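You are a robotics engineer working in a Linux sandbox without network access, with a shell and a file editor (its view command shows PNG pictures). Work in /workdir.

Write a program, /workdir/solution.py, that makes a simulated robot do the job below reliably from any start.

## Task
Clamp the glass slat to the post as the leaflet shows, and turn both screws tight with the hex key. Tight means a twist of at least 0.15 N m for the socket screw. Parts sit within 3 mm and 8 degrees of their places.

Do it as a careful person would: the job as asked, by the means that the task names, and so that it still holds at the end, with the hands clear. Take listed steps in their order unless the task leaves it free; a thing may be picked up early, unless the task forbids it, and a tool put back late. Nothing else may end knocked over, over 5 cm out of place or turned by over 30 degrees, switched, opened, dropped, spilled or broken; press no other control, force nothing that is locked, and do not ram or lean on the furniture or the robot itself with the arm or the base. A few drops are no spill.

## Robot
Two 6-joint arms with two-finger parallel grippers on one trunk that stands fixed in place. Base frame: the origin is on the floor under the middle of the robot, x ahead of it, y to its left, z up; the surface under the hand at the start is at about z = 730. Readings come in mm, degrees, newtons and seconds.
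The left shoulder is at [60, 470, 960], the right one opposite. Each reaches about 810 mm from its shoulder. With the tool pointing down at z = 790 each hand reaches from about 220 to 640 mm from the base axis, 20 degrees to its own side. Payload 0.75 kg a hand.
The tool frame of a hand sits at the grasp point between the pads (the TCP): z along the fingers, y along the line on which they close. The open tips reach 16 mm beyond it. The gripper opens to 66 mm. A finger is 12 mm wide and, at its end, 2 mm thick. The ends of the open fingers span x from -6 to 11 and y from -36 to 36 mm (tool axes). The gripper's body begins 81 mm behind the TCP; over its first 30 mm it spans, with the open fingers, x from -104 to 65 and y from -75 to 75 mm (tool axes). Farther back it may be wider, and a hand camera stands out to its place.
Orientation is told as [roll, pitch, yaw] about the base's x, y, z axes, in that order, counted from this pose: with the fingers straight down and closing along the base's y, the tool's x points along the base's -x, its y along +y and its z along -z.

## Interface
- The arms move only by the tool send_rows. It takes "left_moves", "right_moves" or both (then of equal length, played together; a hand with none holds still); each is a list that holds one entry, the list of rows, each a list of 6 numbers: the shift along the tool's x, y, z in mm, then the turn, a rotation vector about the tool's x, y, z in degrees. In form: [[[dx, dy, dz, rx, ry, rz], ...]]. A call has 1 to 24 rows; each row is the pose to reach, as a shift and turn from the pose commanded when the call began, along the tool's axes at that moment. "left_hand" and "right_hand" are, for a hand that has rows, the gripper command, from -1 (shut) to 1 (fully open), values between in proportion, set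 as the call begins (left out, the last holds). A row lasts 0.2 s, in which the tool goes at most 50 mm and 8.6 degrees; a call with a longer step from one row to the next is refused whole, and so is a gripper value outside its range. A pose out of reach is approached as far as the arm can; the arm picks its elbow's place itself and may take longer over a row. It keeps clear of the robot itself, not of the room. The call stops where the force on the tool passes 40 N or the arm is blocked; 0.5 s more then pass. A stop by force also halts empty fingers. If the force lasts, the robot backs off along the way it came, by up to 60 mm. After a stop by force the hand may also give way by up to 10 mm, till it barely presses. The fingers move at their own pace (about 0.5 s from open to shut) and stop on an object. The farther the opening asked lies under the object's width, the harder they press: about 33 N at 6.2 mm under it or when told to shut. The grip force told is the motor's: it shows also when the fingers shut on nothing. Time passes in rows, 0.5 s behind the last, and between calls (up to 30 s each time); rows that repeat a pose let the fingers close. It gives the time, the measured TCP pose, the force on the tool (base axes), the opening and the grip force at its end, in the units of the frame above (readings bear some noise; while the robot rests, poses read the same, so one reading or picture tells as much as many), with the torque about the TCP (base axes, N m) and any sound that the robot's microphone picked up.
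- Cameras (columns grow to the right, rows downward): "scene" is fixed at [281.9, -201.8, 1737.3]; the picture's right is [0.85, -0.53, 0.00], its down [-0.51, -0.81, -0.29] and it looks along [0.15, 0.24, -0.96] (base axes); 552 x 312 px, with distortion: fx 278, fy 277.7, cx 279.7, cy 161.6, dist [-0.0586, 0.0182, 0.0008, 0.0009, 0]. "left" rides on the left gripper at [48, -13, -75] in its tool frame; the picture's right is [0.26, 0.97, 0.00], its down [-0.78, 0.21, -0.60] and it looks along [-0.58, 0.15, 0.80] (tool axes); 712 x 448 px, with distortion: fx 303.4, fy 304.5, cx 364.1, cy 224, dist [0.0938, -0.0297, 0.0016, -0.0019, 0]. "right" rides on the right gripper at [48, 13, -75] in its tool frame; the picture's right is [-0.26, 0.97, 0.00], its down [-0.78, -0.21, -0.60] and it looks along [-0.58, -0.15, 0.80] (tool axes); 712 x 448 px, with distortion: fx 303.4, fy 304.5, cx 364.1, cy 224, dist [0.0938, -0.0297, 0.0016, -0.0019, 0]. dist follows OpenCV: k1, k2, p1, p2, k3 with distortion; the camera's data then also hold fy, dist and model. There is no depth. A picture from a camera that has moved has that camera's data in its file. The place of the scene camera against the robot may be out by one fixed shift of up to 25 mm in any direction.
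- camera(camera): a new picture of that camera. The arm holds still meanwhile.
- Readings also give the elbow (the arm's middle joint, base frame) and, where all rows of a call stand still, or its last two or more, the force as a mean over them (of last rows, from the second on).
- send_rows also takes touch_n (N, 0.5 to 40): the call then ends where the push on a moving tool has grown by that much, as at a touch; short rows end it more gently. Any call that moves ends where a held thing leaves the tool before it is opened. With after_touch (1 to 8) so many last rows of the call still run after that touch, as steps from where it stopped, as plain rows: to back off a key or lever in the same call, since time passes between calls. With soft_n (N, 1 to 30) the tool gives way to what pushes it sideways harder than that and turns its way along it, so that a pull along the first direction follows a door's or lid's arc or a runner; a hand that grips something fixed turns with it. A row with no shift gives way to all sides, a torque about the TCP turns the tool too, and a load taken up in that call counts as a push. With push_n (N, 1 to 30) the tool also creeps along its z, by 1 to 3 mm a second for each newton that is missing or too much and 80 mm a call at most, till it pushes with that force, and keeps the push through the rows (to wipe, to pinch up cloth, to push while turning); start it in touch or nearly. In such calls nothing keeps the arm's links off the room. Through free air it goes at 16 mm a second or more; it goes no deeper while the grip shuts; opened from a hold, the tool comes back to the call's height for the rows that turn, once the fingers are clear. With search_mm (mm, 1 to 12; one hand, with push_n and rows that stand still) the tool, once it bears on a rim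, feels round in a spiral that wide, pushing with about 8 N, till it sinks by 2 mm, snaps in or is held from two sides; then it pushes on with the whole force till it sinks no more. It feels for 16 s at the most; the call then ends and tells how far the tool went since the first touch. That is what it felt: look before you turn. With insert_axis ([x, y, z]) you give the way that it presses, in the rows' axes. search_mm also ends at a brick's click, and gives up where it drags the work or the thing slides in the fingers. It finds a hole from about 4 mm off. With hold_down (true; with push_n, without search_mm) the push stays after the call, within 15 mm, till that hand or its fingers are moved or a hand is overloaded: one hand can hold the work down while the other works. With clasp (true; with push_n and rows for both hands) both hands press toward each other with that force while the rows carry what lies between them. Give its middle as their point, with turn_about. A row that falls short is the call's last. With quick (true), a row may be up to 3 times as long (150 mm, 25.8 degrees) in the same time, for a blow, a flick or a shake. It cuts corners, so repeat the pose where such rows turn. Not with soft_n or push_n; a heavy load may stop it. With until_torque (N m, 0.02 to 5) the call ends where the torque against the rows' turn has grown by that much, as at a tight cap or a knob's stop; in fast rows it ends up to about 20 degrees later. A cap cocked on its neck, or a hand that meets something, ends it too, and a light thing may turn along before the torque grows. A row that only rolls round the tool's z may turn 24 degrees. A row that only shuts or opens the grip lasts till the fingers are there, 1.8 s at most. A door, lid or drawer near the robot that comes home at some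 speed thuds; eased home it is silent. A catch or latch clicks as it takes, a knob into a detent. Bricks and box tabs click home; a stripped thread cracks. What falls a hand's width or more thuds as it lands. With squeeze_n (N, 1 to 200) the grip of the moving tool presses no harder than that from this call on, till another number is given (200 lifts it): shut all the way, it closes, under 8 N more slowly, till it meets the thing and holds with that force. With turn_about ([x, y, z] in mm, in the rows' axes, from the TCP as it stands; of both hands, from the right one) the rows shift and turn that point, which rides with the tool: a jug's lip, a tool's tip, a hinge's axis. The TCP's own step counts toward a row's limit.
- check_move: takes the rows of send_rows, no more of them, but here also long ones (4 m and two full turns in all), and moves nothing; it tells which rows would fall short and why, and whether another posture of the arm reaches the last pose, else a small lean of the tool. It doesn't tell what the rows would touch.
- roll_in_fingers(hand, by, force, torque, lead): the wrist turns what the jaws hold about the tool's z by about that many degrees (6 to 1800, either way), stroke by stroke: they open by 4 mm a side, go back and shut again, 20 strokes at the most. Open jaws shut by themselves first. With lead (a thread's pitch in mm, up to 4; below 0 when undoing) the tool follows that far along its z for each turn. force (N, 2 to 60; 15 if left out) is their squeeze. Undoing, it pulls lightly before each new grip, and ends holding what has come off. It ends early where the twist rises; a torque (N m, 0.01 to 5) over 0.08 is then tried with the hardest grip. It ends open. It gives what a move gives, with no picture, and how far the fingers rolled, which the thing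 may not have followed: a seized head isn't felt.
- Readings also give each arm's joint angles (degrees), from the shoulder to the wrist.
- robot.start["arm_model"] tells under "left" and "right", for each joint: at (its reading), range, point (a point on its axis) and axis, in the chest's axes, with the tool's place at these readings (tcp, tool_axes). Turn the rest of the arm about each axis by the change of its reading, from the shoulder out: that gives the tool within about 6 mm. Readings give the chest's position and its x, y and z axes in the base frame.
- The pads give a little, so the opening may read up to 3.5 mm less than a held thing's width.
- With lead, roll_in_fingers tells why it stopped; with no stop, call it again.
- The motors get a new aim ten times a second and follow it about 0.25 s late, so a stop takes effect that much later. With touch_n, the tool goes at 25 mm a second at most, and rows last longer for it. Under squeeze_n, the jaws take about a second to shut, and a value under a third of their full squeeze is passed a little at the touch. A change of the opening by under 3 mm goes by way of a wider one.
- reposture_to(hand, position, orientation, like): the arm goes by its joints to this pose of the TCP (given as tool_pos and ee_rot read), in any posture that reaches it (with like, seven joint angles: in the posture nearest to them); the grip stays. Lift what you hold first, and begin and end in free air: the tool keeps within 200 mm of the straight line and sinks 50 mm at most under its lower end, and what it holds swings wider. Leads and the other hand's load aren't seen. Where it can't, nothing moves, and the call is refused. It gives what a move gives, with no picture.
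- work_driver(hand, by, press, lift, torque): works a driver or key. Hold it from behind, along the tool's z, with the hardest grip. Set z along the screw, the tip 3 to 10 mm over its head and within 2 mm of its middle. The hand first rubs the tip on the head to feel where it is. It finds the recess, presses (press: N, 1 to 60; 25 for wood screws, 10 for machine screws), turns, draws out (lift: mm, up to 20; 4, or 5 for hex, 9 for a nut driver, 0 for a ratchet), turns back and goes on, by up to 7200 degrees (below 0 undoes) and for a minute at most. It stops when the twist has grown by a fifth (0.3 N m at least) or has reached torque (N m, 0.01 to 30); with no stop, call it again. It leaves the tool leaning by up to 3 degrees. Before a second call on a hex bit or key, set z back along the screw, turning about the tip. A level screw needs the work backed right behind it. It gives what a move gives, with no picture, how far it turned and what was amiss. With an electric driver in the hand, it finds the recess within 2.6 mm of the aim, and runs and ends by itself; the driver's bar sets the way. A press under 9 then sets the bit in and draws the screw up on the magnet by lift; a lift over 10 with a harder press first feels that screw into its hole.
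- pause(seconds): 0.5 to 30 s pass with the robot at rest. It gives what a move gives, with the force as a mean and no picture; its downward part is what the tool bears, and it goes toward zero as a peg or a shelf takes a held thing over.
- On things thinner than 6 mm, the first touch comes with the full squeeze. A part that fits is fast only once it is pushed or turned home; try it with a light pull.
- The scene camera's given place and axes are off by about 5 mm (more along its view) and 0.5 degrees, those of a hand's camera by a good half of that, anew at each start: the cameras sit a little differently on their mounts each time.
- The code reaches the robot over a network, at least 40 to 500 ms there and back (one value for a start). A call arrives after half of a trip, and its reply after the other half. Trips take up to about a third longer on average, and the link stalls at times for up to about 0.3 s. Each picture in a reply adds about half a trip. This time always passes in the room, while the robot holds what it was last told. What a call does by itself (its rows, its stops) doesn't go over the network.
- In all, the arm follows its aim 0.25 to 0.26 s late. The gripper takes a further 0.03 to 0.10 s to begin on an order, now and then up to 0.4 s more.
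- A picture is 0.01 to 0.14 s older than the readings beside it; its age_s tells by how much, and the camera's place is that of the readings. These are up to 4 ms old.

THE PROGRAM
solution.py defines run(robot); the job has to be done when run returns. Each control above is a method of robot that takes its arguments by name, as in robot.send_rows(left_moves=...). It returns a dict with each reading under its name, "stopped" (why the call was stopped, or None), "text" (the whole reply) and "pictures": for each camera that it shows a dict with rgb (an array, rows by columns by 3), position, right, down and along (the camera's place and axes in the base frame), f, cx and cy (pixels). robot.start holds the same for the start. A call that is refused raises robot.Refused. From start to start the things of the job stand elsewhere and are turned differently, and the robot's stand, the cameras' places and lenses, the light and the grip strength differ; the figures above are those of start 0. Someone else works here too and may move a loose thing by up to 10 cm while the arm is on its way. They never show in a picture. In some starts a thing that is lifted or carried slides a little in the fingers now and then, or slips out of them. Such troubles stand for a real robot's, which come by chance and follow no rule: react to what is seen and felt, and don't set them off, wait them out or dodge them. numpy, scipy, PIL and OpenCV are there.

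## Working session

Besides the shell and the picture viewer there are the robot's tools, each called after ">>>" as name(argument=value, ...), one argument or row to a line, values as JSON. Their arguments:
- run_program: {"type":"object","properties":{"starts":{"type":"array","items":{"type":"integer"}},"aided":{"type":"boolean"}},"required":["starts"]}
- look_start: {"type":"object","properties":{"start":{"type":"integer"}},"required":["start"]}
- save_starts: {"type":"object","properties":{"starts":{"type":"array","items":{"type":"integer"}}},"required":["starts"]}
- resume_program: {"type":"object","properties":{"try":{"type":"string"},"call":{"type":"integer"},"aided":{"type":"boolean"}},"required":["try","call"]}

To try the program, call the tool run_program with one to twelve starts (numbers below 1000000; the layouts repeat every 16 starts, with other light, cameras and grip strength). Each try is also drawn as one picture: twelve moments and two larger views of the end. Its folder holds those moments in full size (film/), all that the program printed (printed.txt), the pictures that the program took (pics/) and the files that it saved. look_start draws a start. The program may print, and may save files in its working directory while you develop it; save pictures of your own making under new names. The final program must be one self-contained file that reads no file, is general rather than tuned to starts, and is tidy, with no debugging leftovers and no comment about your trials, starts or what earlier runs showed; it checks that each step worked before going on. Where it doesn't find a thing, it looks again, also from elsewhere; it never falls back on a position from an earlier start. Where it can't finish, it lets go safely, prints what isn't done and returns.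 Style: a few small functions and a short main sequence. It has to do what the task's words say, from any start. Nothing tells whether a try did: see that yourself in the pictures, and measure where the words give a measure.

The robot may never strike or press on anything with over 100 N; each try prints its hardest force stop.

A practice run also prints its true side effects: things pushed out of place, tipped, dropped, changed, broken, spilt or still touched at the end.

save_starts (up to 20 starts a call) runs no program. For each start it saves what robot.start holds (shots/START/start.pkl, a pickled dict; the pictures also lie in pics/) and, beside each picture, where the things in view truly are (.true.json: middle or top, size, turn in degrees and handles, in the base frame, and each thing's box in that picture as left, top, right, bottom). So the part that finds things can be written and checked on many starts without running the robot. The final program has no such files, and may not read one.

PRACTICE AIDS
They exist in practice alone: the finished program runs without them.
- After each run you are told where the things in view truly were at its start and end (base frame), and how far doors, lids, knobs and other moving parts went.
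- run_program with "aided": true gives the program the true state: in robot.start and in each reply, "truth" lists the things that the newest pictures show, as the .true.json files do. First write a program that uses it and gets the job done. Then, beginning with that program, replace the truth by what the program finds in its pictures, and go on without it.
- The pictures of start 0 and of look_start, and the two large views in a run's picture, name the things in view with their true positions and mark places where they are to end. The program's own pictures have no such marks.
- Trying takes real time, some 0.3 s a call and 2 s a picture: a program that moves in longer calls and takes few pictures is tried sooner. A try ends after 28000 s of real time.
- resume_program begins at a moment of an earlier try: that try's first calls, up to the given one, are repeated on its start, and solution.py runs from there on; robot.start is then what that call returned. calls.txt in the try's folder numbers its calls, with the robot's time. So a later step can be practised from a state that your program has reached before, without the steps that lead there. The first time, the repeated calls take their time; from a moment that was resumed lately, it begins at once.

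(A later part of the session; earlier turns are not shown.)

```bash
cd /workdir; cat src/a_geometry.py src/b_vision.py src/c_shapes.py
```

```text
import copy
import re

import cv2
import numpy as np
from scipy.spatial.transform import Rotation

from devtools import dbg, snap, mark  #DBG
cv2.setNumThreads(1)
X, Y, Z = np.eye(3)


# ---------------------------------------------------------------- poses (4 x 4, mm)

def turn(axis, degrees):
    return cv2.Rodrigues(np.radians(np.asarray(axis, float) * degrees))[0]


def pose(position=(0, 0, 0), rotation=np.eye(3)):
    T = np.eye(4)
    T[:3, :3], T[:3, 3] = rotation, position
    return T


def flat(x, y, z, yaw=0.0):
    return pose((x, y, z), turn(Z, yaw))


def inv(T):
    return pose(-T[:3, :3].T @ T[:3, 3], T[:3, :3].T)


def carry(T, points):
    return np.asarray(points, float) @ T[:3, :3].T + T[:3, 3]


def unit(v):
    return v / (np.linalg.norm(v, axis=-1, keepdims=True) + 1e-12)


def yaw_of(T):
    return np.degrees(np.arctan2(T[1, 0], T[0, 0]))


def tilt_of(T):
    return np.degrees(np.arccos(np.clip(T[2, 2], -1, 1)))


def wrap(degrees, period=360):
    return (degrees + period / 2) % period - period / 2


def twist(T, goal):
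    """Shift (mm) and turn (degrees, about T's origin, in base axes) that lead from T to goal."""
    spin = Rotation.from_matrix(goal[:3, :3] @ T[:3, :3].T).as_rotvec(degrees=True)
    return np.r_[goal[:3, 3] - T[:3, 3], spin]


def moved(T, by):
    by = np.r_[by, 0, 0, 0]
    return pose(T[:3, 3] + by[:3], turn(by[3:6], 1) @ T[:3, :3])
from a_geometry import *


# ---------------------------------------------------------------- shapes and their fit to a picture

class Shape:
    """Sample points on the edges of a rigid thing, and the blocks that hide what lies behind it."""

    def __init__(self, spacing=3.0):
        self.spacing, self.blocks = spacing, []
        self.edges = np.zeros((0, 14))          # point, tangent, two face normals, rounding, weight

    def add(self, points, tangents, face_a, face_b, rounding=0.0, weight=1.0):
        n = len(points)
        columns = [np.broadcast_to(np.asarray(v, float), (n, 3)) for v in (points, tangents, face_a, face_b)]
        self.edges = np.vstack([self.edges, np.hstack(columns + [np.full((n, 2), (rounding, weight))])])
        return self

    def line(self, a, b, face_a, face_b, rounding=0.0, weight=1.0, count=None):
        a, b = np.array(a, float), np.array(b, float)
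        count = count or max(2, round(np.linalg.norm(b - a) / self.spacing))
        points = a + (b - a) * ((np.arange(count) + 0.5) / count)[:, None]
        return self.add(points, unit(b - a), face_a, face_b, rounding, weight)

    def box(self, low, high, rounding=0.0, weight=1.0):
        self.blocks.append((np.add(low, 0.3 * rounding), np.subtract(high, 0.3 * rounding)))
        ends = np.array([low, high], float) + [[rounding], [-rounding]]
        for k in range(3):
            i, j = (k + 1) % 3, (k + 2) % 3
            for u in (0, 1):
                for v in (0, 1):
                    a = np.zeros(3)
                    a[i], a[j], a[k] = ends[u, i], ends[v, j], ends[0, k]
                    b = a + np.eye(3)[k] * (ends[1, k] - ends[0, k])
                    self.line(a, b, np.eye(3)[i] * (2 * u - 1), np.eye(3)[j] * (2 * v - 1), rounding, weight)
        return self

    def ring(self, centre, radius, face=Z, outer=False, weight=1.0, count=20):
        """The rim of a hole, or with outer the end of a rod."""
        angle = np.arange(count) * 2 * np.pi / count
        out = np.c_[np.cos(angle), np.sin(angle), np.zeros(count)]
        return self.add(centre + radius * out, np.cross(Z, out), face, out if outer else face, 0, weight)

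    def rod(self, x, y, low, high, radius, weight=1.0):
        for side in (radius, -radius):
            self.line((x, y, low), (x, y, high), (0, 0, 0), (0, 0, 0), side, weight)
        return self

    def core(self, half, low, high):
        """A block without edges, inside a rod."""
        self.blocks.append((np.array([-half, -half, low]), np.array([half, half, high])))
        return self

    def done(self, *skin):
        """Finish the shape with some points that show its colour."""
        self.skin, self.points = np.array(skin, float), self.edges[:, :3]
        self.low, self.high = self.points.min(0), self.points.max(0)
        self.middle, self.radius = (self.low + self.high) / 2, np.linalg.norm(self.high - self.low) / 2
        return self

    def weigh(self, factor, where):
        """Count so much more, or less, on the edges whose points (x, y, z) pass the test."""
        self.edges[where(*self.edges[:, :3].T), 13] *= factor
        return self

    def gap(self, T, points):
        """How near the points come to the shape's footprint at T."""
        return (abs(carry(inv(T), points) - self.middle) - (self.high - self.low) / 2)[:, :2].max(1).min()

    def holds(self, T, points, margin=0.0):
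        """Whether any of the points is inside the shape at T, or within margin beside it."""
        points, margin = carry(inv(T), np.atleast_2d(points)), (margin, margin, 0)
        return any(((low - margin < points) & (points < high + margin)).all(1).any() for low, high in self.blocks)

    def outline(self, eye):
        """Points and tangents of the edges as they show from eye, and their weights (0: hidden)."""
        point, tangent, face_a, face_b = (self.edges[:, i:i + 3] for i in (0, 3, 6, 9))
        rounding, weight = self.edges[:, 12], self.edges[:, 13]
        view = unit(eye - point)
        a, b = (face_a * view).sum(1), (face_b * view).sum(1)
        rod = ~face_a.any(1)
        across, middle = unit(np.cross(tangent, view)), unit(face_a + face_b)
        across *= np.where((across * middle).sum(1) < 0, -1, 1)[:, None]
        crease = (a > 0) & (b > 0)
        point = point + rounding[:, None] * np.where(crease[:, None], middle, across)
        shown = rod | (np.maximum(a, b) > 0.05)
        return point, tangent, weight * shown * np.interp(crease * rounding, (0.5, 1.5, 3, 3.5), (1, 0.2, 0.2, 0)) * ~self.hides(eye, point)

    def hides(self, eye, points, margin=-0.25):
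        hidden = np.zeros(len(points), bool)
        step = 1 / (eye - points + 1e-9)
        for low, high in self.blocks:
            a, b = (low - margin - points) * step, (high + margin - points) * step
            enter, leave = np.minimum(a, b).max(1), np.maximum(a, b).min(1)
            hidden |= (enter < leave) & (leave > 0) & (enter < 1)
        return hidden


class View:
    """A picture, the pose of its camera, and which pixels show the room rather than the fingers."""

    def __init__(self, picture, camera=None):
        self.rgb = np.asarray(picture["rgb"], np.float32)
        self.focal = np.array([picture["f"], picture.get("fy", picture["f"])])
        self.centre = np.array([picture["cx"], picture["cy"]])
        self.dist = np.array(picture.get("dist", np.zeros(5)), float)
        axes = np.array([picture["right"], picture["down"], picture["along"]], float).T
        self.camera = pose(picture["position"], Rotation.from_matrix(axes).as_matrix()) if camera is None else camera
        self.free = np.ones(self.rgb.shape[:2], np.uint8)
        self.tone = cv2.GaussianBlur(60 * np.log(self.rgb + 25), (0, 0), 0.7)

    def tint(self, colour):
        return colour(*np.moveaxis(self.rgb + 8, -1, 0)) & (self.free > 0)

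    def only(self, mask):
        """The same view with no edges but those of the mask."""
        view = copy.copy(self)
        view.tone = cv2.GaussianBlur(np.float32(mask) * 60, (0, 0), 1.5)[..., None].repeat(2, 2)
        return view

    def without(self, others):
        """The same view, blind along the edges of the others (shape, pose)."""
        view = copy.copy(self)
        view.free = self.free.copy()
        for shape, T in others:
            _, pixels, normals, _ = self.edges_of(shape, T, [other for other in others if other[1] is not T])
            along = 5 * normals[:, ::-1] * (1, -1)
            cv2.polylines(view.free, np.int32(np.stack([pixels - along, pixels + along], 1).round()), False, 0, 4)
        return view

    def project(self, points):
        p = carry(inv(self.camera), points)
        xy = np.clip(p[..., :2] / np.maximum(p[..., 2:], 1), -1.7, 1.7)
        x, y = xy[..., 0], xy[..., 1]
        k1, k2, p1, p2, k3 = self.dist
        r = x * x + y * y
        gain = 1 + r * (k1 + r * (k2 + r * k3))
        bent = np.stack([x * gain + 2 * p1 * x * y + p2 * (r + 2 * x * x),
                         y * gain + p1 * (r + 2 * y * y) + 2 * p2 * x * y], -1)
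        return np.where((r < 2.5)[..., None] & (p[..., 2:] > 1), bent * self.focal + self.centre, -99)

    def rays(self, pixels):
        seen = (np.asarray(pixels, float).reshape(-1, 1, 2) - self.centre) / self.focal
        xy = cv2.undistortPoints(seen, np.eye(3), self.dist).reshape(-1, 2)
        return unit(np.c_[xy, np.ones(len(xy))] @ self.camera[:3, :3].T)

    def on_plane(self, pixels, z):
        eye, rays = self.camera[:3, 3], self.rays(pixels)
        return eye + rays * ((z - eye[2]) / np.minimum(rays[:, 2:], -0.05))

    def sample(self, image, pixels, mode=cv2.INTER_LINEAR):
        grid = np.asarray(pixels, np.float32)
        if len(grid) == 0:
            return np.zeros(0)
        found = cv2.remap(image, grid.reshape(len(grid), -1, 2), None, mode)
        return found.reshape(grid.shape[:-1] + image.shape[2:])

    def shows(self, pixels, border=4):
        inside = ((pixels > border) & (pixels < np.array(self.free.shape[::-1]) - 1 - border)).all(-1)
        return inside & (self.sample(self.free, pixels, cv2.INTER_NEAREST) > 0)

    def open_to(self, points, others, margin=0.3):
        """Which of the points none of the others (shape, pose) hides."""
        free = np.ones(len(points), bool)
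        for other, place in others:
            free &= ~other.hides(carry(inv(place), self.camera[:3, 3]), carry(inv(place), points), np.array([margin, margin, 0.3]))
        return free

    def edges_of(self, shape, T, others=(), through=False):
        """The shape's visible edge points in the room, their pixels, normals in the picture and weights."""
        points, tangents, weight = shape.outline(carry(inv(T), self.camera[:3, 3]))
        points, tangents = carry(T, points), tangents @ T[:3, :3].T
        pixels = self.project(points)
        along = self.project(points + 0.5 * tangents) - pixels
        keep = (weight > 0) & (self.shows(pixels) | through & (pixels[:, 0] != -99)) & (np.linalg.norm(along, axis=1) > 0.08)
        keep &= self.open_to(points, others)
        return points[keep], pixels[keep], unit(along[keep]) @ [[0, 1], [-1, 0]], weight[keep]

    def steps(self, pixels, normals, reach):
        """Offsets along the normals, and how sharply the picture changes across each (0 to 1)."""
        offsets = np.arange(-reach - 1, reach + 1.01, 0.5)
        line = pixels[:, None] + offsets[:, None] * normals[:, None]
        side = normals[:, None] @ [[0, 1.5], [-1.5, 0]]
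        tone = sum(self.sample(self.tone, line + k * side) for k in (-1, 0, 1)) / 3
        change = np.sqrt(((tone[:, 2:] - tone[:, :-2]) ** 2).mean(2))
        return offsets[1:-1], change * self.shows(line[:, 1:-1], 2)

    def match(self, pixels, normals, reach):
        """For each edge point, the offset to the likeliest edge of the picture, and its strength."""
        offsets, change = self.steps(pixels, normals, reach)
        left, mid, right = change[:, :-2], change[:, 1:-1], change[:, 2:]
        peak = (mid >= left) & (mid > right) & (left > 0) & (right > 0)
        strength = peak * mid ** 2 / (mid ** 2 + 6)
        best = (strength * mid ** 0.3 * np.exp(-(offsets[1:-1] / reach) ** 2)).argmax(1)
        at = np.arange(len(best)), best
        bend = np.minimum(left[at] - 2 * mid[at] + right[at], -1e-6)
        return offsets[1:-1][best] + np.clip(0.25 * (left[at] - right[at]) / bend, -0.3, 0.3), strength[at]

    def slopes(self, points, normals, origin):
        """How far each edge point moves along its normal per mm and per degree of a twist about origin."""
        here = self.project(points)
        shift = np.stack([((self.project(points + 0.1 * e) - here) * normals).sum(1) for e in (X, Y, Z)], 1) * 10
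        return np.c_[shift, np.radians(np.cross(points - origin, shift))]

    def fit(self, shape, guess, spread, others=(), reaches=(8, 6, 4, 3, 2, 2), start=None):
        """The pose near guess (spread: its covariance) that lays the shape on the picture's edges, and the
        share of its visible edges that are found."""
        prior = np.linalg.inv(spread + 1e-6 * np.eye(6))
        T = guess if start is None else start
        for reach in reaches:
            points, pixels, normals, weight = self.edges_of(shape, T, others)
            if len(points) < 8:
                return guess, 0.0
            offset, strength = self.match(pixels, normals, reach)
            slope, step = self.slopes(points, normals, T[:3, 3]), np.zeros(6)
            for scale in (0.6, 0.4, 0.25):
                trust = weight * strength / (1 + ((offset - slope @ step) / (scale * reach)) ** 2) ** 2 * 2 / reach
                step = np.linalg.solve(slope.T @ (trust[:, None] * slope) + prior,
                                       slope.T @ (trust * offset) + prior @ twist(T, guess))
            T = moved(T, step)
        hit = strength * (abs(offset - slope @ step) < 1.2)
        return T, (weight * hit).sum() / (weight.sum() + 3)

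    def best_fit(self, shape, guess, spread, starts, others=(), reaches=(8, 6, 4, 3, 2, 2)):
        return max((self.fit(shape, guess, spread, others, reaches, start) for start in starts), key=lambda fit: fit[1])

    def sweep(self, shape, T, others=(), reach=30):
        """T shifted across the view to where its outline best meets the picture's edges."""
        points, pixels, normals, weight = self.edges_of(shape, T, others)
        if len(points) < 8:
            return T
        offsets, change = self.steps(pixels, normals, 1.5 * reach)
        change = cv2.GaussianBlur(change ** 2 / (change ** 2 + 12), (0, 0), sigmaX=2.5, sigmaY=0.01)
        axis = np.arange(-reach, reach + 1, 1.5)
        shifts = np.stack(np.meshgrid(axis, axis), -1).reshape(-1, 2)
        column = np.clip(np.rint((shifts @ normals.T - offsets[0]) * 2).astype(int), 0, len(offsets) - 1)
        score = change[np.arange(len(points)), column] @ weight * (1 - 0.1 * (shifts ** 2).sum(1) / reach ** 2)
        middle = np.median(pixels, 0)
        a, b = self.rays([middle, middle + shifts[score.argmax()]])
        return moved(T, (b - a) * np.median(np.linalg.norm(points - self.camera[:3, 3], axis=1)))

    def creases(self, grain):
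        """How plain an edge is near each cell of grain pixels, for eight directions of its normal."""
        dx, dy = (cv2.Sobel(self.tone, cv2.CV_32F, *order, scale=1 / 8) for order in ((1, 0), (0, 1)))
        xx, yy, xy = (dx * dx).mean(2), (dy * dy).mean(2), (dx * dy).mean(2)
        angle, plain = np.arctan2(2 * xy, xx - yy) / 2, self.free * (xx + yy) / (xx + yy + 6)
        plain[[0, -1]] = plain[:, [0, -1]] = 0
        maps = [cv2.dilate(plain * np.cos(angle - k * np.pi / 8) ** 8, np.ones((grain + 1, grain + 1))) for k in range(8)]
        return np.array([cv2.blur(np.float32(one), (grain + 1, grain + 1))[::grain, ::grain] for one in maps])

    def scan(self, shape, rests, middle, reach, tint):
        """Rough poses of a shape that lies in one of the rests within reach of middle, the likeliest first."""
        grain = int(np.clip(shape.radius / 12, 2, 6))
        creases, tint, found = self.creases(grain), cv2.blur(np.float32(tint), (3, 3))[::grain, ::grain], []
        offsets = square(5 * grain + 15, 1.3 * grain)

        def cells(points):
            at = np.rint(self.project(points + offsets[:, None]) / grain).astype(int)
            return np.clip(at[..., 1], 0, len(tint) - 1), np.clip(at[..., 0], 0, tint.shape[1] - 1)

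        for spot in square(reach, 10 * grain + 30) + (*middle[:2], 0):
            origin = spot + (0, 0, rests[0][2, 3])
            if np.linalg.norm(origin - self.camera[:3, 3]) > 480 or (abs(self.project(origin) - self.centre) > self.centre + 30).any():
                continue
            for rest in rests:
                T = moved(rest, spot)
                colour = tint[cells(carry(T, shape.skin))].mean(1)
                if colour.max() < 0.2:
                    continue
                points, _, normals, weight = self.edges_of(shape, T, through=True)
                if len(points) > 8:
                    points, normals, weight = (v[::1 + len(v) // 70] for v in (points, normals, weight))
                    bins = np.rint(np.arctan2(normals[:, 1], normals[:, 0]) * 8 / np.pi).astype(int) % 8
                    score = creases[(bins, *cells(points))] @ weight / weight.sum() * (0.2 + colour)
                    found.append((score.max(), moved(T, offsets[score.argmax()])))
        return [T for _, T in sorted(found, key=lambda one: -one[0])]


def square(half, step):
    axis = np.arange(-(half // step), half // step + 1) * step
    return np.stack(np.meshgrid(axis, axis, 0.0), -1).reshape(-1, 3)


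def spread(*sigmas):
    return np.diag(np.square(np.array(sigmas, float)))


def swing(T, frame, *sigmas):
    """The covariance of T that comes of shifts along, and turns about, the axes of a frame."""
    lever = np.eye(6)
    lever[:3, 3:] = np.radians(np.cross(np.eye(3), T[:3, 3] - frame[:3, 3])).T
    lever = lever @ np.kron(np.eye(2), frame[:3, :3])
    return lever @ spread(*sigmas) @ lever.T
from b_vision import *

# ---------------------------------------------------------------- the things (x away from the robot as assembled)

TABLE, BOARD = 730.0, 742.0
CLAMPS = (-62, 62)                                          # along the post
HOLES = (45.3, 15.1, -15.1, -45.3)                          # along the rack


def jig_shape():
    shape = Shape(6).box((-85, -145, 0), (85, 145, 18), 2.2)
    shape.spacing = 4
    for side in (-1, 1):
        for x0, x1, y0, y1, top in ((-57.5, -44.5, 47.6, 76.5, 34), (10.4, 24.5, 92, 112, 29),
                                    (65.5, 79.6, 92, 112, 29), (31, 59, 115.7, 131.6, 29)):
            shape.box((x0, min(side * y0, side * y1), 18), (x1, max(side * y0, side * y1), top), weight=0.6)
    return shape


def post_shape():
    shape = Shape(5).box((-20, -115, 0), (20, 115, 40), 1.9)
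    shape.spacing = 3
    for y in CLAMPS:
        shape.box((-45.9, y - 21.9, 0), (-20, y + 21.9, 20), 0.3).box((-77.9, y - 21.9, 0), (-46, y + 21.9, 10), 0.3)
        shape.ring((-33, y, 20), 4.2).ring((-62, y, 10), 4.4)
    return shape


def finger_shape(width):
    shape = Shape()
    for side in (-1, 1):
        y = side * width / 2
        shape.line((8.5, y, 15.2), (-1.2, y, 15.2), X, X, count=8, weight=2)
        shape.line((-1.2, y, 15.2), (-19.2, y + side * 4.96, -35), X, X, count=25)
        shape.line((8.5, y + side * 2.3, 15.2), (16.1, y + side * 18.1, -22), X, X, count=25)
    return shape


FINGER_HULLS = [np.array(corners, float) for corners in (
    [(8.5, 0, 15.2), (8.5, 2.3, 15.2), (-1.2, 0, 15.2), (-1.2, 2.3, 15.2), (-19.2, 5, -35), (-27, 7, -57),
     (20, 25, -40), (20, 7, -40), (10, 8, -57)],
    [(22, 6, -42), (22, 27, -42), (25, 6, -50), (25, 27, -50), (25, 6, -58), (25, 27, -58), (20, 6, -64),
     (20, 27, -64), (20, 7, -38), (20, 27, -38), (0, 8, -60)])]
JIG = jig_shape().done(*[(x, y, 18) for x in (-72, -20) for y in (-125, -30, 30, 125)])
POST = post_shape().done((0, -90, 40), (0, 0, 40), (0, 90, 40), (-60, -50, 10), (-60, 50, 10))
PLATE = Shape(6).box((-85, -145, 0), (85, 145, 18), 2.2)
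COVER = (Shape(2.5).box((-13, -22, 0), (12, 22, 20), 0.3).box((-45, -22, 9.7), (-13, 22, 20), 0.3)
         .box((-44, -20, 4.3), (-14, 20, 9.7), weight=0.7).ring((0, 0, 20), 4.45, weight=2)
         .weigh(0.15, lambda x, y, z: (abs(x + 13) < 0.5) & (z > 9.5)).done((0, -14, 20), (0, 14, 20), (-30, -12, 20), (-30, 12, 20)))
PAD = (Shape(2.5).box((-14.82, -19.82, 0.1), (14.82, 19.82, 5.9)).ring((0, 0, 5.9), 4.8)
       .done((-9, -13, 6), (9, -13, 6), (-9, 13, 6), (9, 13, 6)))
GLASS = (Shape(4).box((-29, -105, 0), (29, 105, 8)).ring((14.5, -62, 8), 5, weight=2).ring((14.5, 62, 8), 5, weight=2)
         .done(*[(x, y, 8) for x in (-20, 20) for y in (-95, -30, 30, 95)]))
PIN = (Shape(1.5).rod(0, 0, 1.2, 23.8, 3.9).ring((0, 0, 25), 2.85, outer=True, count=12).ring((0, 0, 1), 3.9, -Z, True)
       .core(2.6, 1.5, 24.5).done(*[(0, 0, z) for z in (4, 10, 16, 22)]))
SCREW = (Shape(1.5).rod(0, 0, 1, 26, 3.9).rod(0, 0, 26, 34, 6.4).ring((0, 0, 34), 6.3, outer=True)
         .ring((0, 0, 0.8), 3.8, -Z, True).core(2.6, 1.5, 26.3).core(5.6, 26.3, 33.7)
         .done((0, 0, 4), (0, 0, 12), (0, 0, 20), (3, 3, 30), (-3, -3, 30)))
KEY = (Shape(2.5).box((-9, -38, 90), (9, 38, 108), 5.5).rod(0, 0, 0, 90, 3.2).weigh(5, lambda x, y, z: abs(y) > 32.2)
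       .done((0, -28, 99), (0, 0, 99), (0, 28, 99)))
STAND = Shape(3).box((-18, -18, 0), (18, 18, 45)).done((-10, -10, 45), (10, 10, 45), (0, 0, 20))
RIDGE = Shape(2).box((-3.9, -17.8, 0), (3.9, 17.8, 4)).done((0, -10, 4), (0, 0, 4), (0, 10, 4))
RACK = Shape(4).box((-14, -65, 0), (14, 65, 11))
for hole in HOLES:
    RACK.ring((0, hole, 11), 4.5, count=12)
RACK.done((0, -58, 11), (0, -30, 11), (0, 0, 11), (0, 30, 11), (0, 58, 11))
RESTS = (Shape(4).box((-201, 195, 0), (-189, 235, 12)).box((-61, 195, 0), (-49, 235, 12))       # of the glass and the pads
         .box((-204, 301, 0), (-186, 329, 7.9)).box((-134, 301, 0), (-116, 329, 7.9)).done((0, 0, 0)))
SLAB = Shape(5).box((-270, -430, -12), (130, 430, 0))
LYING = {PIN: (pose((0, 0, 4), turn(Y, -90)), [(-18, 0, 8), (-12.5, 0, 8)]),       # fallen over: pose, grips (x, yaw, width)
         SCREW: (pose((0, 0, 3.3), turn(Y, -83)), [(-26.3, 0, 13), (-13, 0, 8)]),
         KEY: (pose((0, 0, 3), turn(Y, -86.5)), [(-56, 0, 6.5), (-99, 90, 18)])}


def is_orange(red, green, blue):
    return (red > 1.85 * green) & (red > 2 * blue)


def is_reddish(red, green, blue):
    return red > 1.45 * green


def is_yellow(red, green, blue):
    return (green > 1.65 * blue) & (green > 0.66 * red)


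def is_wood(red, green, blue):
    return (red > 1.4 * blue) & (red < 1.7 * green)


def is_green(red, green, blue):
    return green > 1.12 * red


def is_dark(red, green, blue):
    return (np.maximum(red, green) < 80) & (red < 1.4 * blue)


def is_grey(red, green, blue):
    return (red < 1.5 * blue) & (green < 1.15 * red)
```

```bash
cd /workdir; cat src/d_arm.py src/e_bench.py src/devtools.py
```

```text
from c_shapes import *

# ---------------------------------------------------------------- an arm (joint angles in degrees)

UPPER, FORE, HAND, BEND = 305.85, 300.0, 199.7, 11.227
DOWN = np.diag([-1.0, 1, -1])
TIP = np.array([3.2, 0, 15.2])                              # between the ends of the fingers, in tool axes
SAG = np.array([0, 0.3, 0.13, 0.68, 0.27, 0]) / 100         # per mm that the hand's weight acts beside a joint
PLAY = np.array([0.18, 0.11, 0.53, 0.16, 0.3, 0.24])        # by which a joint trails its aim
GIVE = np.array([0.03, 0.03, 0.02, 0.05, 0.05, 0]) / 100    # the same for each newton of a load
SHOULDER, ROLL = np.eye(6)[[1, 5]]


class Trouble(Exception):
    """The job cannot go on."""


class Mishap(Trouble):
    """A step went wrong in a way that a fresh try may mend."""


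def chain(q):
    """The tool's pose from the shoulder, the joints' axes, and a point on each."""
    base = turn(Z, q[0])
    elbow = base @ turn(Y, q[1] + BEND) @ (0, 0, UPPER)
    fore = base @ turn(Y, q[1] + q[2] - 90)
    wrist = elbow + FORE * fore[:, 0]
    hand = fore @ turn(X, q[3]) @ turn(Y, q[4])
    tool = pose(wrist + HAND * hand[:, 0], hand @ turn(X, q[5]) @ turn(Y, 90))
    axes = np.array([Z, base[:, 1], base[:, 1], fore[:, 0], hand[:, 1], hand[:, 0]])
    return tool, axes, np.array([0 * Z, 0 * Z, elbow, wrist, wrist, wrist])


def joints(T, reach=604.0):
    x, y, z = wrist = T[:3, 3] - HAND * T[:3, 2]
    span = min(np.linalg.norm(wrist), reach)
    base = np.degrees(np.arctan2(y, x))
    rise = np.arctan2(np.hypot(x, y), z) - np.arccos((UPPER ** 2 + span ** 2 - FORE ** 2) / (2 * UPPER * span))
    fold = np.arccos((span ** 2 - UPPER ** 2 - FORE ** 2) / (2 * UPPER * FORE))
    hand = (turn(Z, base) @ turn(Y, np.degrees(rise + fold) - 90)).T @ T[:3, :3] @ turn(Y, -90)
    wrist_angles = (np.arctan2(hand[1, 0], -hand[2, 0]), np.arccos(np.clip(hand[0, 0], -1, 1)),
                    np.arctan2(hand[0, 1], hand[0, 2]))
    return np.r_[base, np.degrees(rise) - BEND, np.degrees(fold) + BEND, np.degrees(wrist_angles)]


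def sag_and_play(q, load):
    tool, axes, points = chain(q)
    lever, torque = ((axes * np.cross(carry(tool, (0, 0, z)) - points, -force)).sum(1) for z, force in ((-90, Z), (10, load)))
    return SAG * lever + GIVE * torque, PLAY + SHOULDER * 0.0022 * abs(lever) + 0.25 * GIVE * abs(torque)


def hand_at(point, yaw, lean=0.0, spot=TIP):
    """The tool pose with its spot at point; at yaw 0 it closes along y and leans its fingers toward +x."""
    rotation = turn(Z, yaw) @ turn(Y, -lean) @ DOWN
    return pose(np.asarray(point) - rotation @ spot, rotation)


class Arm:
    def __init__(self, robot, side):
        self.robot, self.side, self.sign = robot, side, 1 if side == "left" else -1
        self.shoulder = np.array([60.0, 470 * self.sign, 960])
        self.error = np.zeros(9)                            # joint offsets and a shift: from readings to the room
        self.heading = np.zeros(6)                          # the way each joint last went, -1 to 1
        self.load = 0 * Z                                   # the force that the hand exerts (N)
        self.cargo, self.held, self.span = None, None, 0    # what it holds, its pose in the hand, its width
        self.read(robot.start)
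        self.anchor()
        mount = pose((48, -13 * self.sign, -75), turn(Z, -90 - 14.84 * self.sign) @ turn(X, 36.62) @ turn(Z, 180))
        view, fingers = View(robot.start["pictures"][side], mount), finger_shape(self.width)
        starts = [view.sweep(fingers, pose(depth * mount[:3, 2])) for depth in range(-9, 10, 3)]
        self.mount = inv(view.best_fit(fingers, pose(), spread(3, 3, 3, 0.3, 0.3, 0.3), starts)[0]) @ mount

    def read(self, reply):
        rotation = Rotation.from_euler("xyz", reply[self.side + "_ee_rot"], degrees=True).as_matrix() @ DOWN
        self.q = joints(pose(reply[self.side + "_tool_pos"] - self.shoulder, rotation))
        self.width, self.squeeze = reply[self.side + "_width"], reply[self.side + "_grasp_force"]
        self.force, self.torque = np.array(reply[self.side + "_force"]), reply[self.side + "_moment"][2]
        if self.cargo:
            self.cargo.place = self.tool @ self.held

    def hold(self, thing, T):
        """Note that the thing is in the hand, and now at T."""
        self.cargo, self.held, thing.place = thing, inv(self.tool) @ T, T

    def anchor(self):
        """Reckon the motors' aim anew from where the arm stands."""
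        sag, play = sag_and_play(self.q, self.load)
        self.aim = self.q - sag + play * self.heading

    def place(self, q):
        return moved(chain(q + self.error[:6])[0], self.shoulder + self.error[6:])

    def solve(self, T):
        return joints(moved(T, -self.shoulder - self.error[6:]), 597) - self.error[:6]

    @property
    def tool(self):
        return self.place(self.q)

    def strain(self, T):
        """Above 0 where the pose is out of reach, and the lower the more at ease the arm is there."""
        q = self.solve(T)
        span = np.linalg.norm(T[:3, 3] - HAND * T[:3, 2] - self.shoulder - self.error[6:])
        palm = carry(chain(q)[0], (0, 0, -90)) + self.shoulder
        trunk = min(222 + 28 * min(1, 1.5 * abs(T[0, 1])) - palm[0], 680 - abs(palm[1]))
        return max(span - 592, 230 - span, trunk, 2 * (abs(q[5]) - 163), 2 * (18 - q[4]), 2 * (q[4] - 118), abs(q[3]) - 85)

    def route(self, *goals, pace=45.0):
        """The motors' aims that take the tool through the goals on straight lines."""
        q, aims = self.q, []
        for goal in goals:
            first, last, start = q, self.solve(goal), self.place(q)
            way = twist(start, goal)[:3]
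            count = int(max(np.linalg.norm(way) / pace, np.linalg.norm(last - first) / 9)) + 1
            for share in np.arange(1, count + 1) / count:
                before = q
                q = self.solve(pose(start[:3, 3] + share * way, self.place(first + share * (last - first))[:3, :3]))
                self.heading = np.clip(self.heading + (q - before) / 0.2, -1, 1)
                sag, play = sag_and_play(q, self.load)
                aims.append(q - sag + play * self.heading)
        return aims

    def send(self, aims=(), opening=None, **options):
        drive({self: list(aims) or [self.aim]}, {self: opening}, **options)

    def move(self, *goals, pace=45.0, opening=None):
        self.send(self.route(*goals, pace=pace), opening)
        self.anchor()

    def shift(self, change, rows=4):
        """Turn the joints evenly by a small change, their play taken up on the way."""
        heading = np.clip(self.heading + change / 0.12, -1, 1)
        change = change + 0.8 * sag_and_play(self.q, self.load)[1] * (heading - self.heading)
        self.heading = heading
        self.send([self.aim + change * (row + 1) / rows for row in range(rows)])

    def roll(self, angle, pace=22, **options):
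        """Turn the last joint alone to this angle."""
        change = angle - self.aim[5]
        rows = int(abs(change) / pace) + 1
        self.heading[5] = np.sign(change)
        self.send([self.aim + ROLL * change * (row + 1) / rows for row in range(rows)], **options)

    def slacken(self):
        """Note that the motors aim at the very pose in which the arm stands."""
        self.heading = np.clip(np.divide(*sag_and_play(self.q, self.load)), -1, 1)
        self.aim = self.q

    def slopes(self, q, point):
        """The twist of the tool about a point in the room for a degree of each joint."""
        _, axes, points = chain(q + self.error[:6])
        return np.c_[np.radians(np.cross(axes, point - self.shoulder - self.error[6:] - points)), axes].T

    def miss(self, goal, spot=TIP):
        return twist(self.tool @ pose(spot), goal @ pose(spot))

    def correction(self, goal, spot, leeway):
        """The small joint change that best brings the tool to goal, reversing as few joints as it can."""
        slopes, miss = self.slopes(self.q, carry(self.tool, spot)) / leeway[:, None], self.miss(goal, spot) / leeway
        cost = np.full(6, 0.3)
        for _ in range(3):
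            change = np.linalg.solve(slopes.T @ slopes + np.diag(cost), slopes.T @ miss)
            cost = 0.2 + sag_and_play(self.q, self.load)[1] * (1.3 - self.heading * np.sign(change)) / (abs(change) + 0.03)
        return change

    def grip(self, opening, **options):
        self.send([self.aim] * 3, opening, **options)

    def look(self):
        """A view from the hand's camera, with the fingers marked as hiding the room."""
        view = View(self.robot.camera(camera=self.side)["pictures"][self.side], self.mount)
        for side in (-1, 1):
            for hull in FINGER_HULLS:
                corners = carry(inv(self.mount), (hull + (0, self.width / 2, 0)) * (1, side, 1))
                xy = corners[:, :2] / corners[:, 2:]
                pixels = xy * (1 + 0.07 * np.minimum((xy ** 2).sum(1, keepdims=True), 1)) * view.focal + view.centre
                cv2.fillConvexPoly(view.free, cv2.convexHull(np.int32(pixels.round())), 0)
        view.free = cv2.erode(view.free, np.ones((5, 5), np.uint8))
        view.camera = self.tool @ self.mount
        return view


def drive(routes, openings=None, pace=48, **options):
    """Play the routes of one or both arms together, in rows as short as the robot asks for."""
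    count = max(map(len, routes.values()))
    paths = {arm: [arm.aim, *aims, *[aims[-1]] * (count - len(aims))] for arm, aims in routes.items()}
    rows = []
    for i in range(count):
        steps = [twist(chain(path[i])[0], chain(path[i + 1])[0]) for path in paths.values()]
        most = 8.2 if any((path[i] - path[i + 1])[:5].any() for path in paths.values()) else 23
        parts = int(max(max(np.linalg.norm(step[:3]) / pace, np.linalg.norm(step[3:]) / most) for step in steps)) + 1
        rows += [{arm: path[i] + (path[i + 1] - path[i]) * (k + 1) / parts for arm, path in paths.items()}
                 for k in range(parts)]
    for first in range(0, len(rows), 24):
        batch, call = rows[first:first + 24], dict(options)
        for arm in routes:
            start = inv(chain(arm.aim)[0])
            call[arm.side + "_moves"] = [[twist(pose(), start @ chain(row[arm])[0]).tolist() for row in batch]]
            if (openings or {}).get(arm) is not None:
                call[arm.side + "_hand"] = float(np.clip(openings[arm] / 33 - 1, -1, 1))
        reply = arm.robot.send_rows(**call)
        short = max(map(float, re.findall(r"short by ([\d.]+) mm", reply["text"])), default=0)
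        stop = reply["stopped"] or (short > 8 and "a pose was out of reach")
        for arm in (arm, arm.other):
            arm.aim = batch[-1].get(arm, arm.aim)
            if arm in routes or stop:
                arm.read(reply)
            if stop:
                arm.slacken()
                arm.anchor()
        if stop:
            raise Mishap(stop)
from d_arm import *

# ---------------------------------------------------------------- finding the jig, and gauging the arms by it


def parking(arm):
    return hand_at((330, 480 * arm.sign, 990), -20 * arm.sign)


def vantage(arm, point, distance, yaw, lean=0.0):
    """A pose within reach from which the hand's camera has the point just short of the fingertips."""
    for more in range(0, 60, 5):
        T = hand_at(point, yaw, lean + more, arm.mount[:3, 3] + distance * unit(np.array([-0.33, 0.09 * arm.sign, 1])))
        if arm.strain(T) < 0:
            return T
    return None


def rough_jig(view):
    """Where the jig's plate covers the most orange and the least of anything else that is lit; or None."""
    votes = np.where(view.tint(is_orange), 1.0, -0.5 * (view.rgb.max(2) > 90) * view.free).astype(np.float32)
    best, grid = (1500, None), square(440, 4)
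    for yaw in range(-20, 21, 2):
        points = carry(flat(500, 0, BOARD + 18, yaw), grid)
        plan = view.sample(votes, view.project(points).reshape(221, 221, 2))
        score = cv2.boxFilter(plan, -1, (43, 73), normalize=False)
        best = max(best, (score.max() * 3, flat(*points[score.argmax(), :2], BOARD, yaw)), key=lambda one: one[0])
    return best[1]


def sight_jig(view, guess, shift, degrees, others=()):
    """The jig's pose as the view has it, starting from the outline of its orange plate."""
    doubt, plate = swing(guess, view.camera, *[shift] * 3, *[degrees] * 3), view.only(view.tint(is_orange))
    rough, _ = plate.fit(PLATE, guess, doubt, others, (30, 20, 14, 9), plate.sweep(PLATE, guess, others, 60))
    return view.best_fit(JIG, guess, doubt, (rough, guess), others)


class Gauge:
    """Sights of the jig (arm, joints, the jig from the camera, which of its poses), and the arms' errors that they tell."""

    FAR = [(-20, 30, *stance) for stance in ((10, 10, 330), (45, 0, 290), (85, 5, 300), (55, 25, 260), (-20, 15, 280),
                                             (25, -10, 250), (70, 15, 330), (0, 25, 300), (35, 10, 350))]
    NEAR = [(-20, 0, 10, 0, 290), (-170, 0, 5, 0, 280), (-130, 90, 40, 0, 250), (40, -40, -30, 0, 250), (0, -40, 85, 0, 260),
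            (0, 0, -120, 0, 280), (-130, -70, -25, 0, 260), (30, 50, 30, 0, 270)]

    def __init__(self, arms):
        self.mounts, self.jigs, self.sights = {arm: arm.mount for arm in arms}, [], []

    def solve(self):
        """Set the arms' errors, the cameras' tilts and the jig's poses so that all sights agree."""
        usual = np.r_[[0.6, 0.4, 0.5, 2.5, 2.5, 2.5, 4, 4, 4, 0.25, 0.25, 0.15] * 2, [50, 50, 5] * len(self.jigs)]
        values, arms, rough = 0 * usual, list(self.mounts), self.jigs
        for turn_number in range(8):
            for arm, own in zip(arms, values[:24].reshape(2, 12)):
                arm.error, arm.mount = own[:9], pose(TIP, turn(own[9:], 1)) @ pose(-TIP) @ self.mounts[arm]
            self.jigs = [moved(T, (x, y, 0, 0, 0, yaw)) for T, (x, y, yaw) in zip(rough, values[24:].reshape(-1, 3))]
            slopes, misses = [np.diag(1 / usual)], [-values / usual]
            for arm, q, seen, which in self.sights:
                tool, jig, slope, first = arm.place(q), self.jigs[which], np.zeros((6, len(usual))), 12 * arms.index(arm)
                tilts = np.c_[np.radians(np.cross(tool[:3, :3].T, jig[:3, 3] - carry(tool, TIP))), tool[:3, :3].T].T
                slope[:, first:first + 12] = np.c_[arm.slopes(q, jig[:3, 3]), np.eye(6)[:, :3], tilts]
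                slope[:, 24 + 3 * which:27 + 3 * which] = -np.eye(6)[:, [0, 1, 5]]
                miss, noise = twist(tool @ arm.mount @ seen, jig), np.repeat([0.3, 0.1], 3)
                noise = noise * (1 + (turn_number > 2) * (miss / noise / 2) ** 2) ** 0.25
                slopes.append(slope / noise[:, None])
                misses.append(miss / noise)
            values = values + np.linalg.lstsq(np.vstack(slopes), np.concatenate(misses), rcond=None)[0]

    def look_round(self, arm, stances):
        """Look at the jig from the stances (x, y, yaw, lean, distance); tell how many sights that gave."""
        known = 0
        for x, y, yaw, lean, distance in stances:
            stand = vantage(arm, carry(self.jigs[-1], (x, y * arm.sign, 18)), distance, -yaw * arm.sign, lean)
            if stand is None or known >= 6:
                continue
            arm.move(stand)
            view = arm.look()
            seen, found = sight_jig(view, self.jigs[-1], *((5, 1.5) if known else (10, 4)))
            if found < 0.62 and not self.sights and rough_jig(view) is not None:
                self.jigs[-1] = rough_jig(view)
                seen, found = sight_jig(view, self.jigs[-1], 10, 4)
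            dbg(arm.side, found, twist(self.jigs[-1], seen))  #DBG
            if found > 0.62:
                self.sights.append((arm, arm.q, inv(view.camera) @ seen, len(self.jigs) - 1))
                self.solve()
                known += 1
        return known


def calibrate(robot, arms):
    """Find the jig, and gauge both arms by it."""
    drive({arm: arm.route(moved(arm.tool, (0, 0, max(0, 1000 - arm.tool[2, 3]))), parking(arm)) for arm in arms})
    gauge, jig = Gauge(arms), rough_jig(View(robot.camera(camera="scene")["pictures"]["scene"]))
    if jig is None:
        raise Trouble("the jig is not to be seen")
    gauge.jigs.append(jig)
    for arm in arms:
        if gauge.look_round(arm, Gauge.FAR) < 4:
            raise Trouble(f"the {arm.side} camera cannot make out the jig")
        arm.move(parking(arm))
    return gauge
import numpy as np,cv2,pickle,os
np.set_printoptions(suppress=True,precision=1,linewidth=220)
ON=[False]; ROBOT=[None]; N=[0]
def dbg(*a):
    if not ON[0]: return
    r=ROBOT[0]
    with open('dbg.txt','a') as f: print(f'[{r.calls}]' if r else '',*[round(float(x),2) if isinstance(x,(float,np.floating)) else x for x in a],file=f)
def snap(v,items,name=''):
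    if not ON[0]: return
    from dev import draw
    r=ROBOT[0]; n=r.calls if r else N[0]; N[0]+=1
    cv2.imwrite(f'v{n:04d}{name}.jpg',draw(v,items,2,gamma=.6)[...,::-1],[1,80])
def mark(name,state):
    if not ON[0]: return
    r=ROBOT[0]; dbg('MARK',name); r.save(name,state)
```

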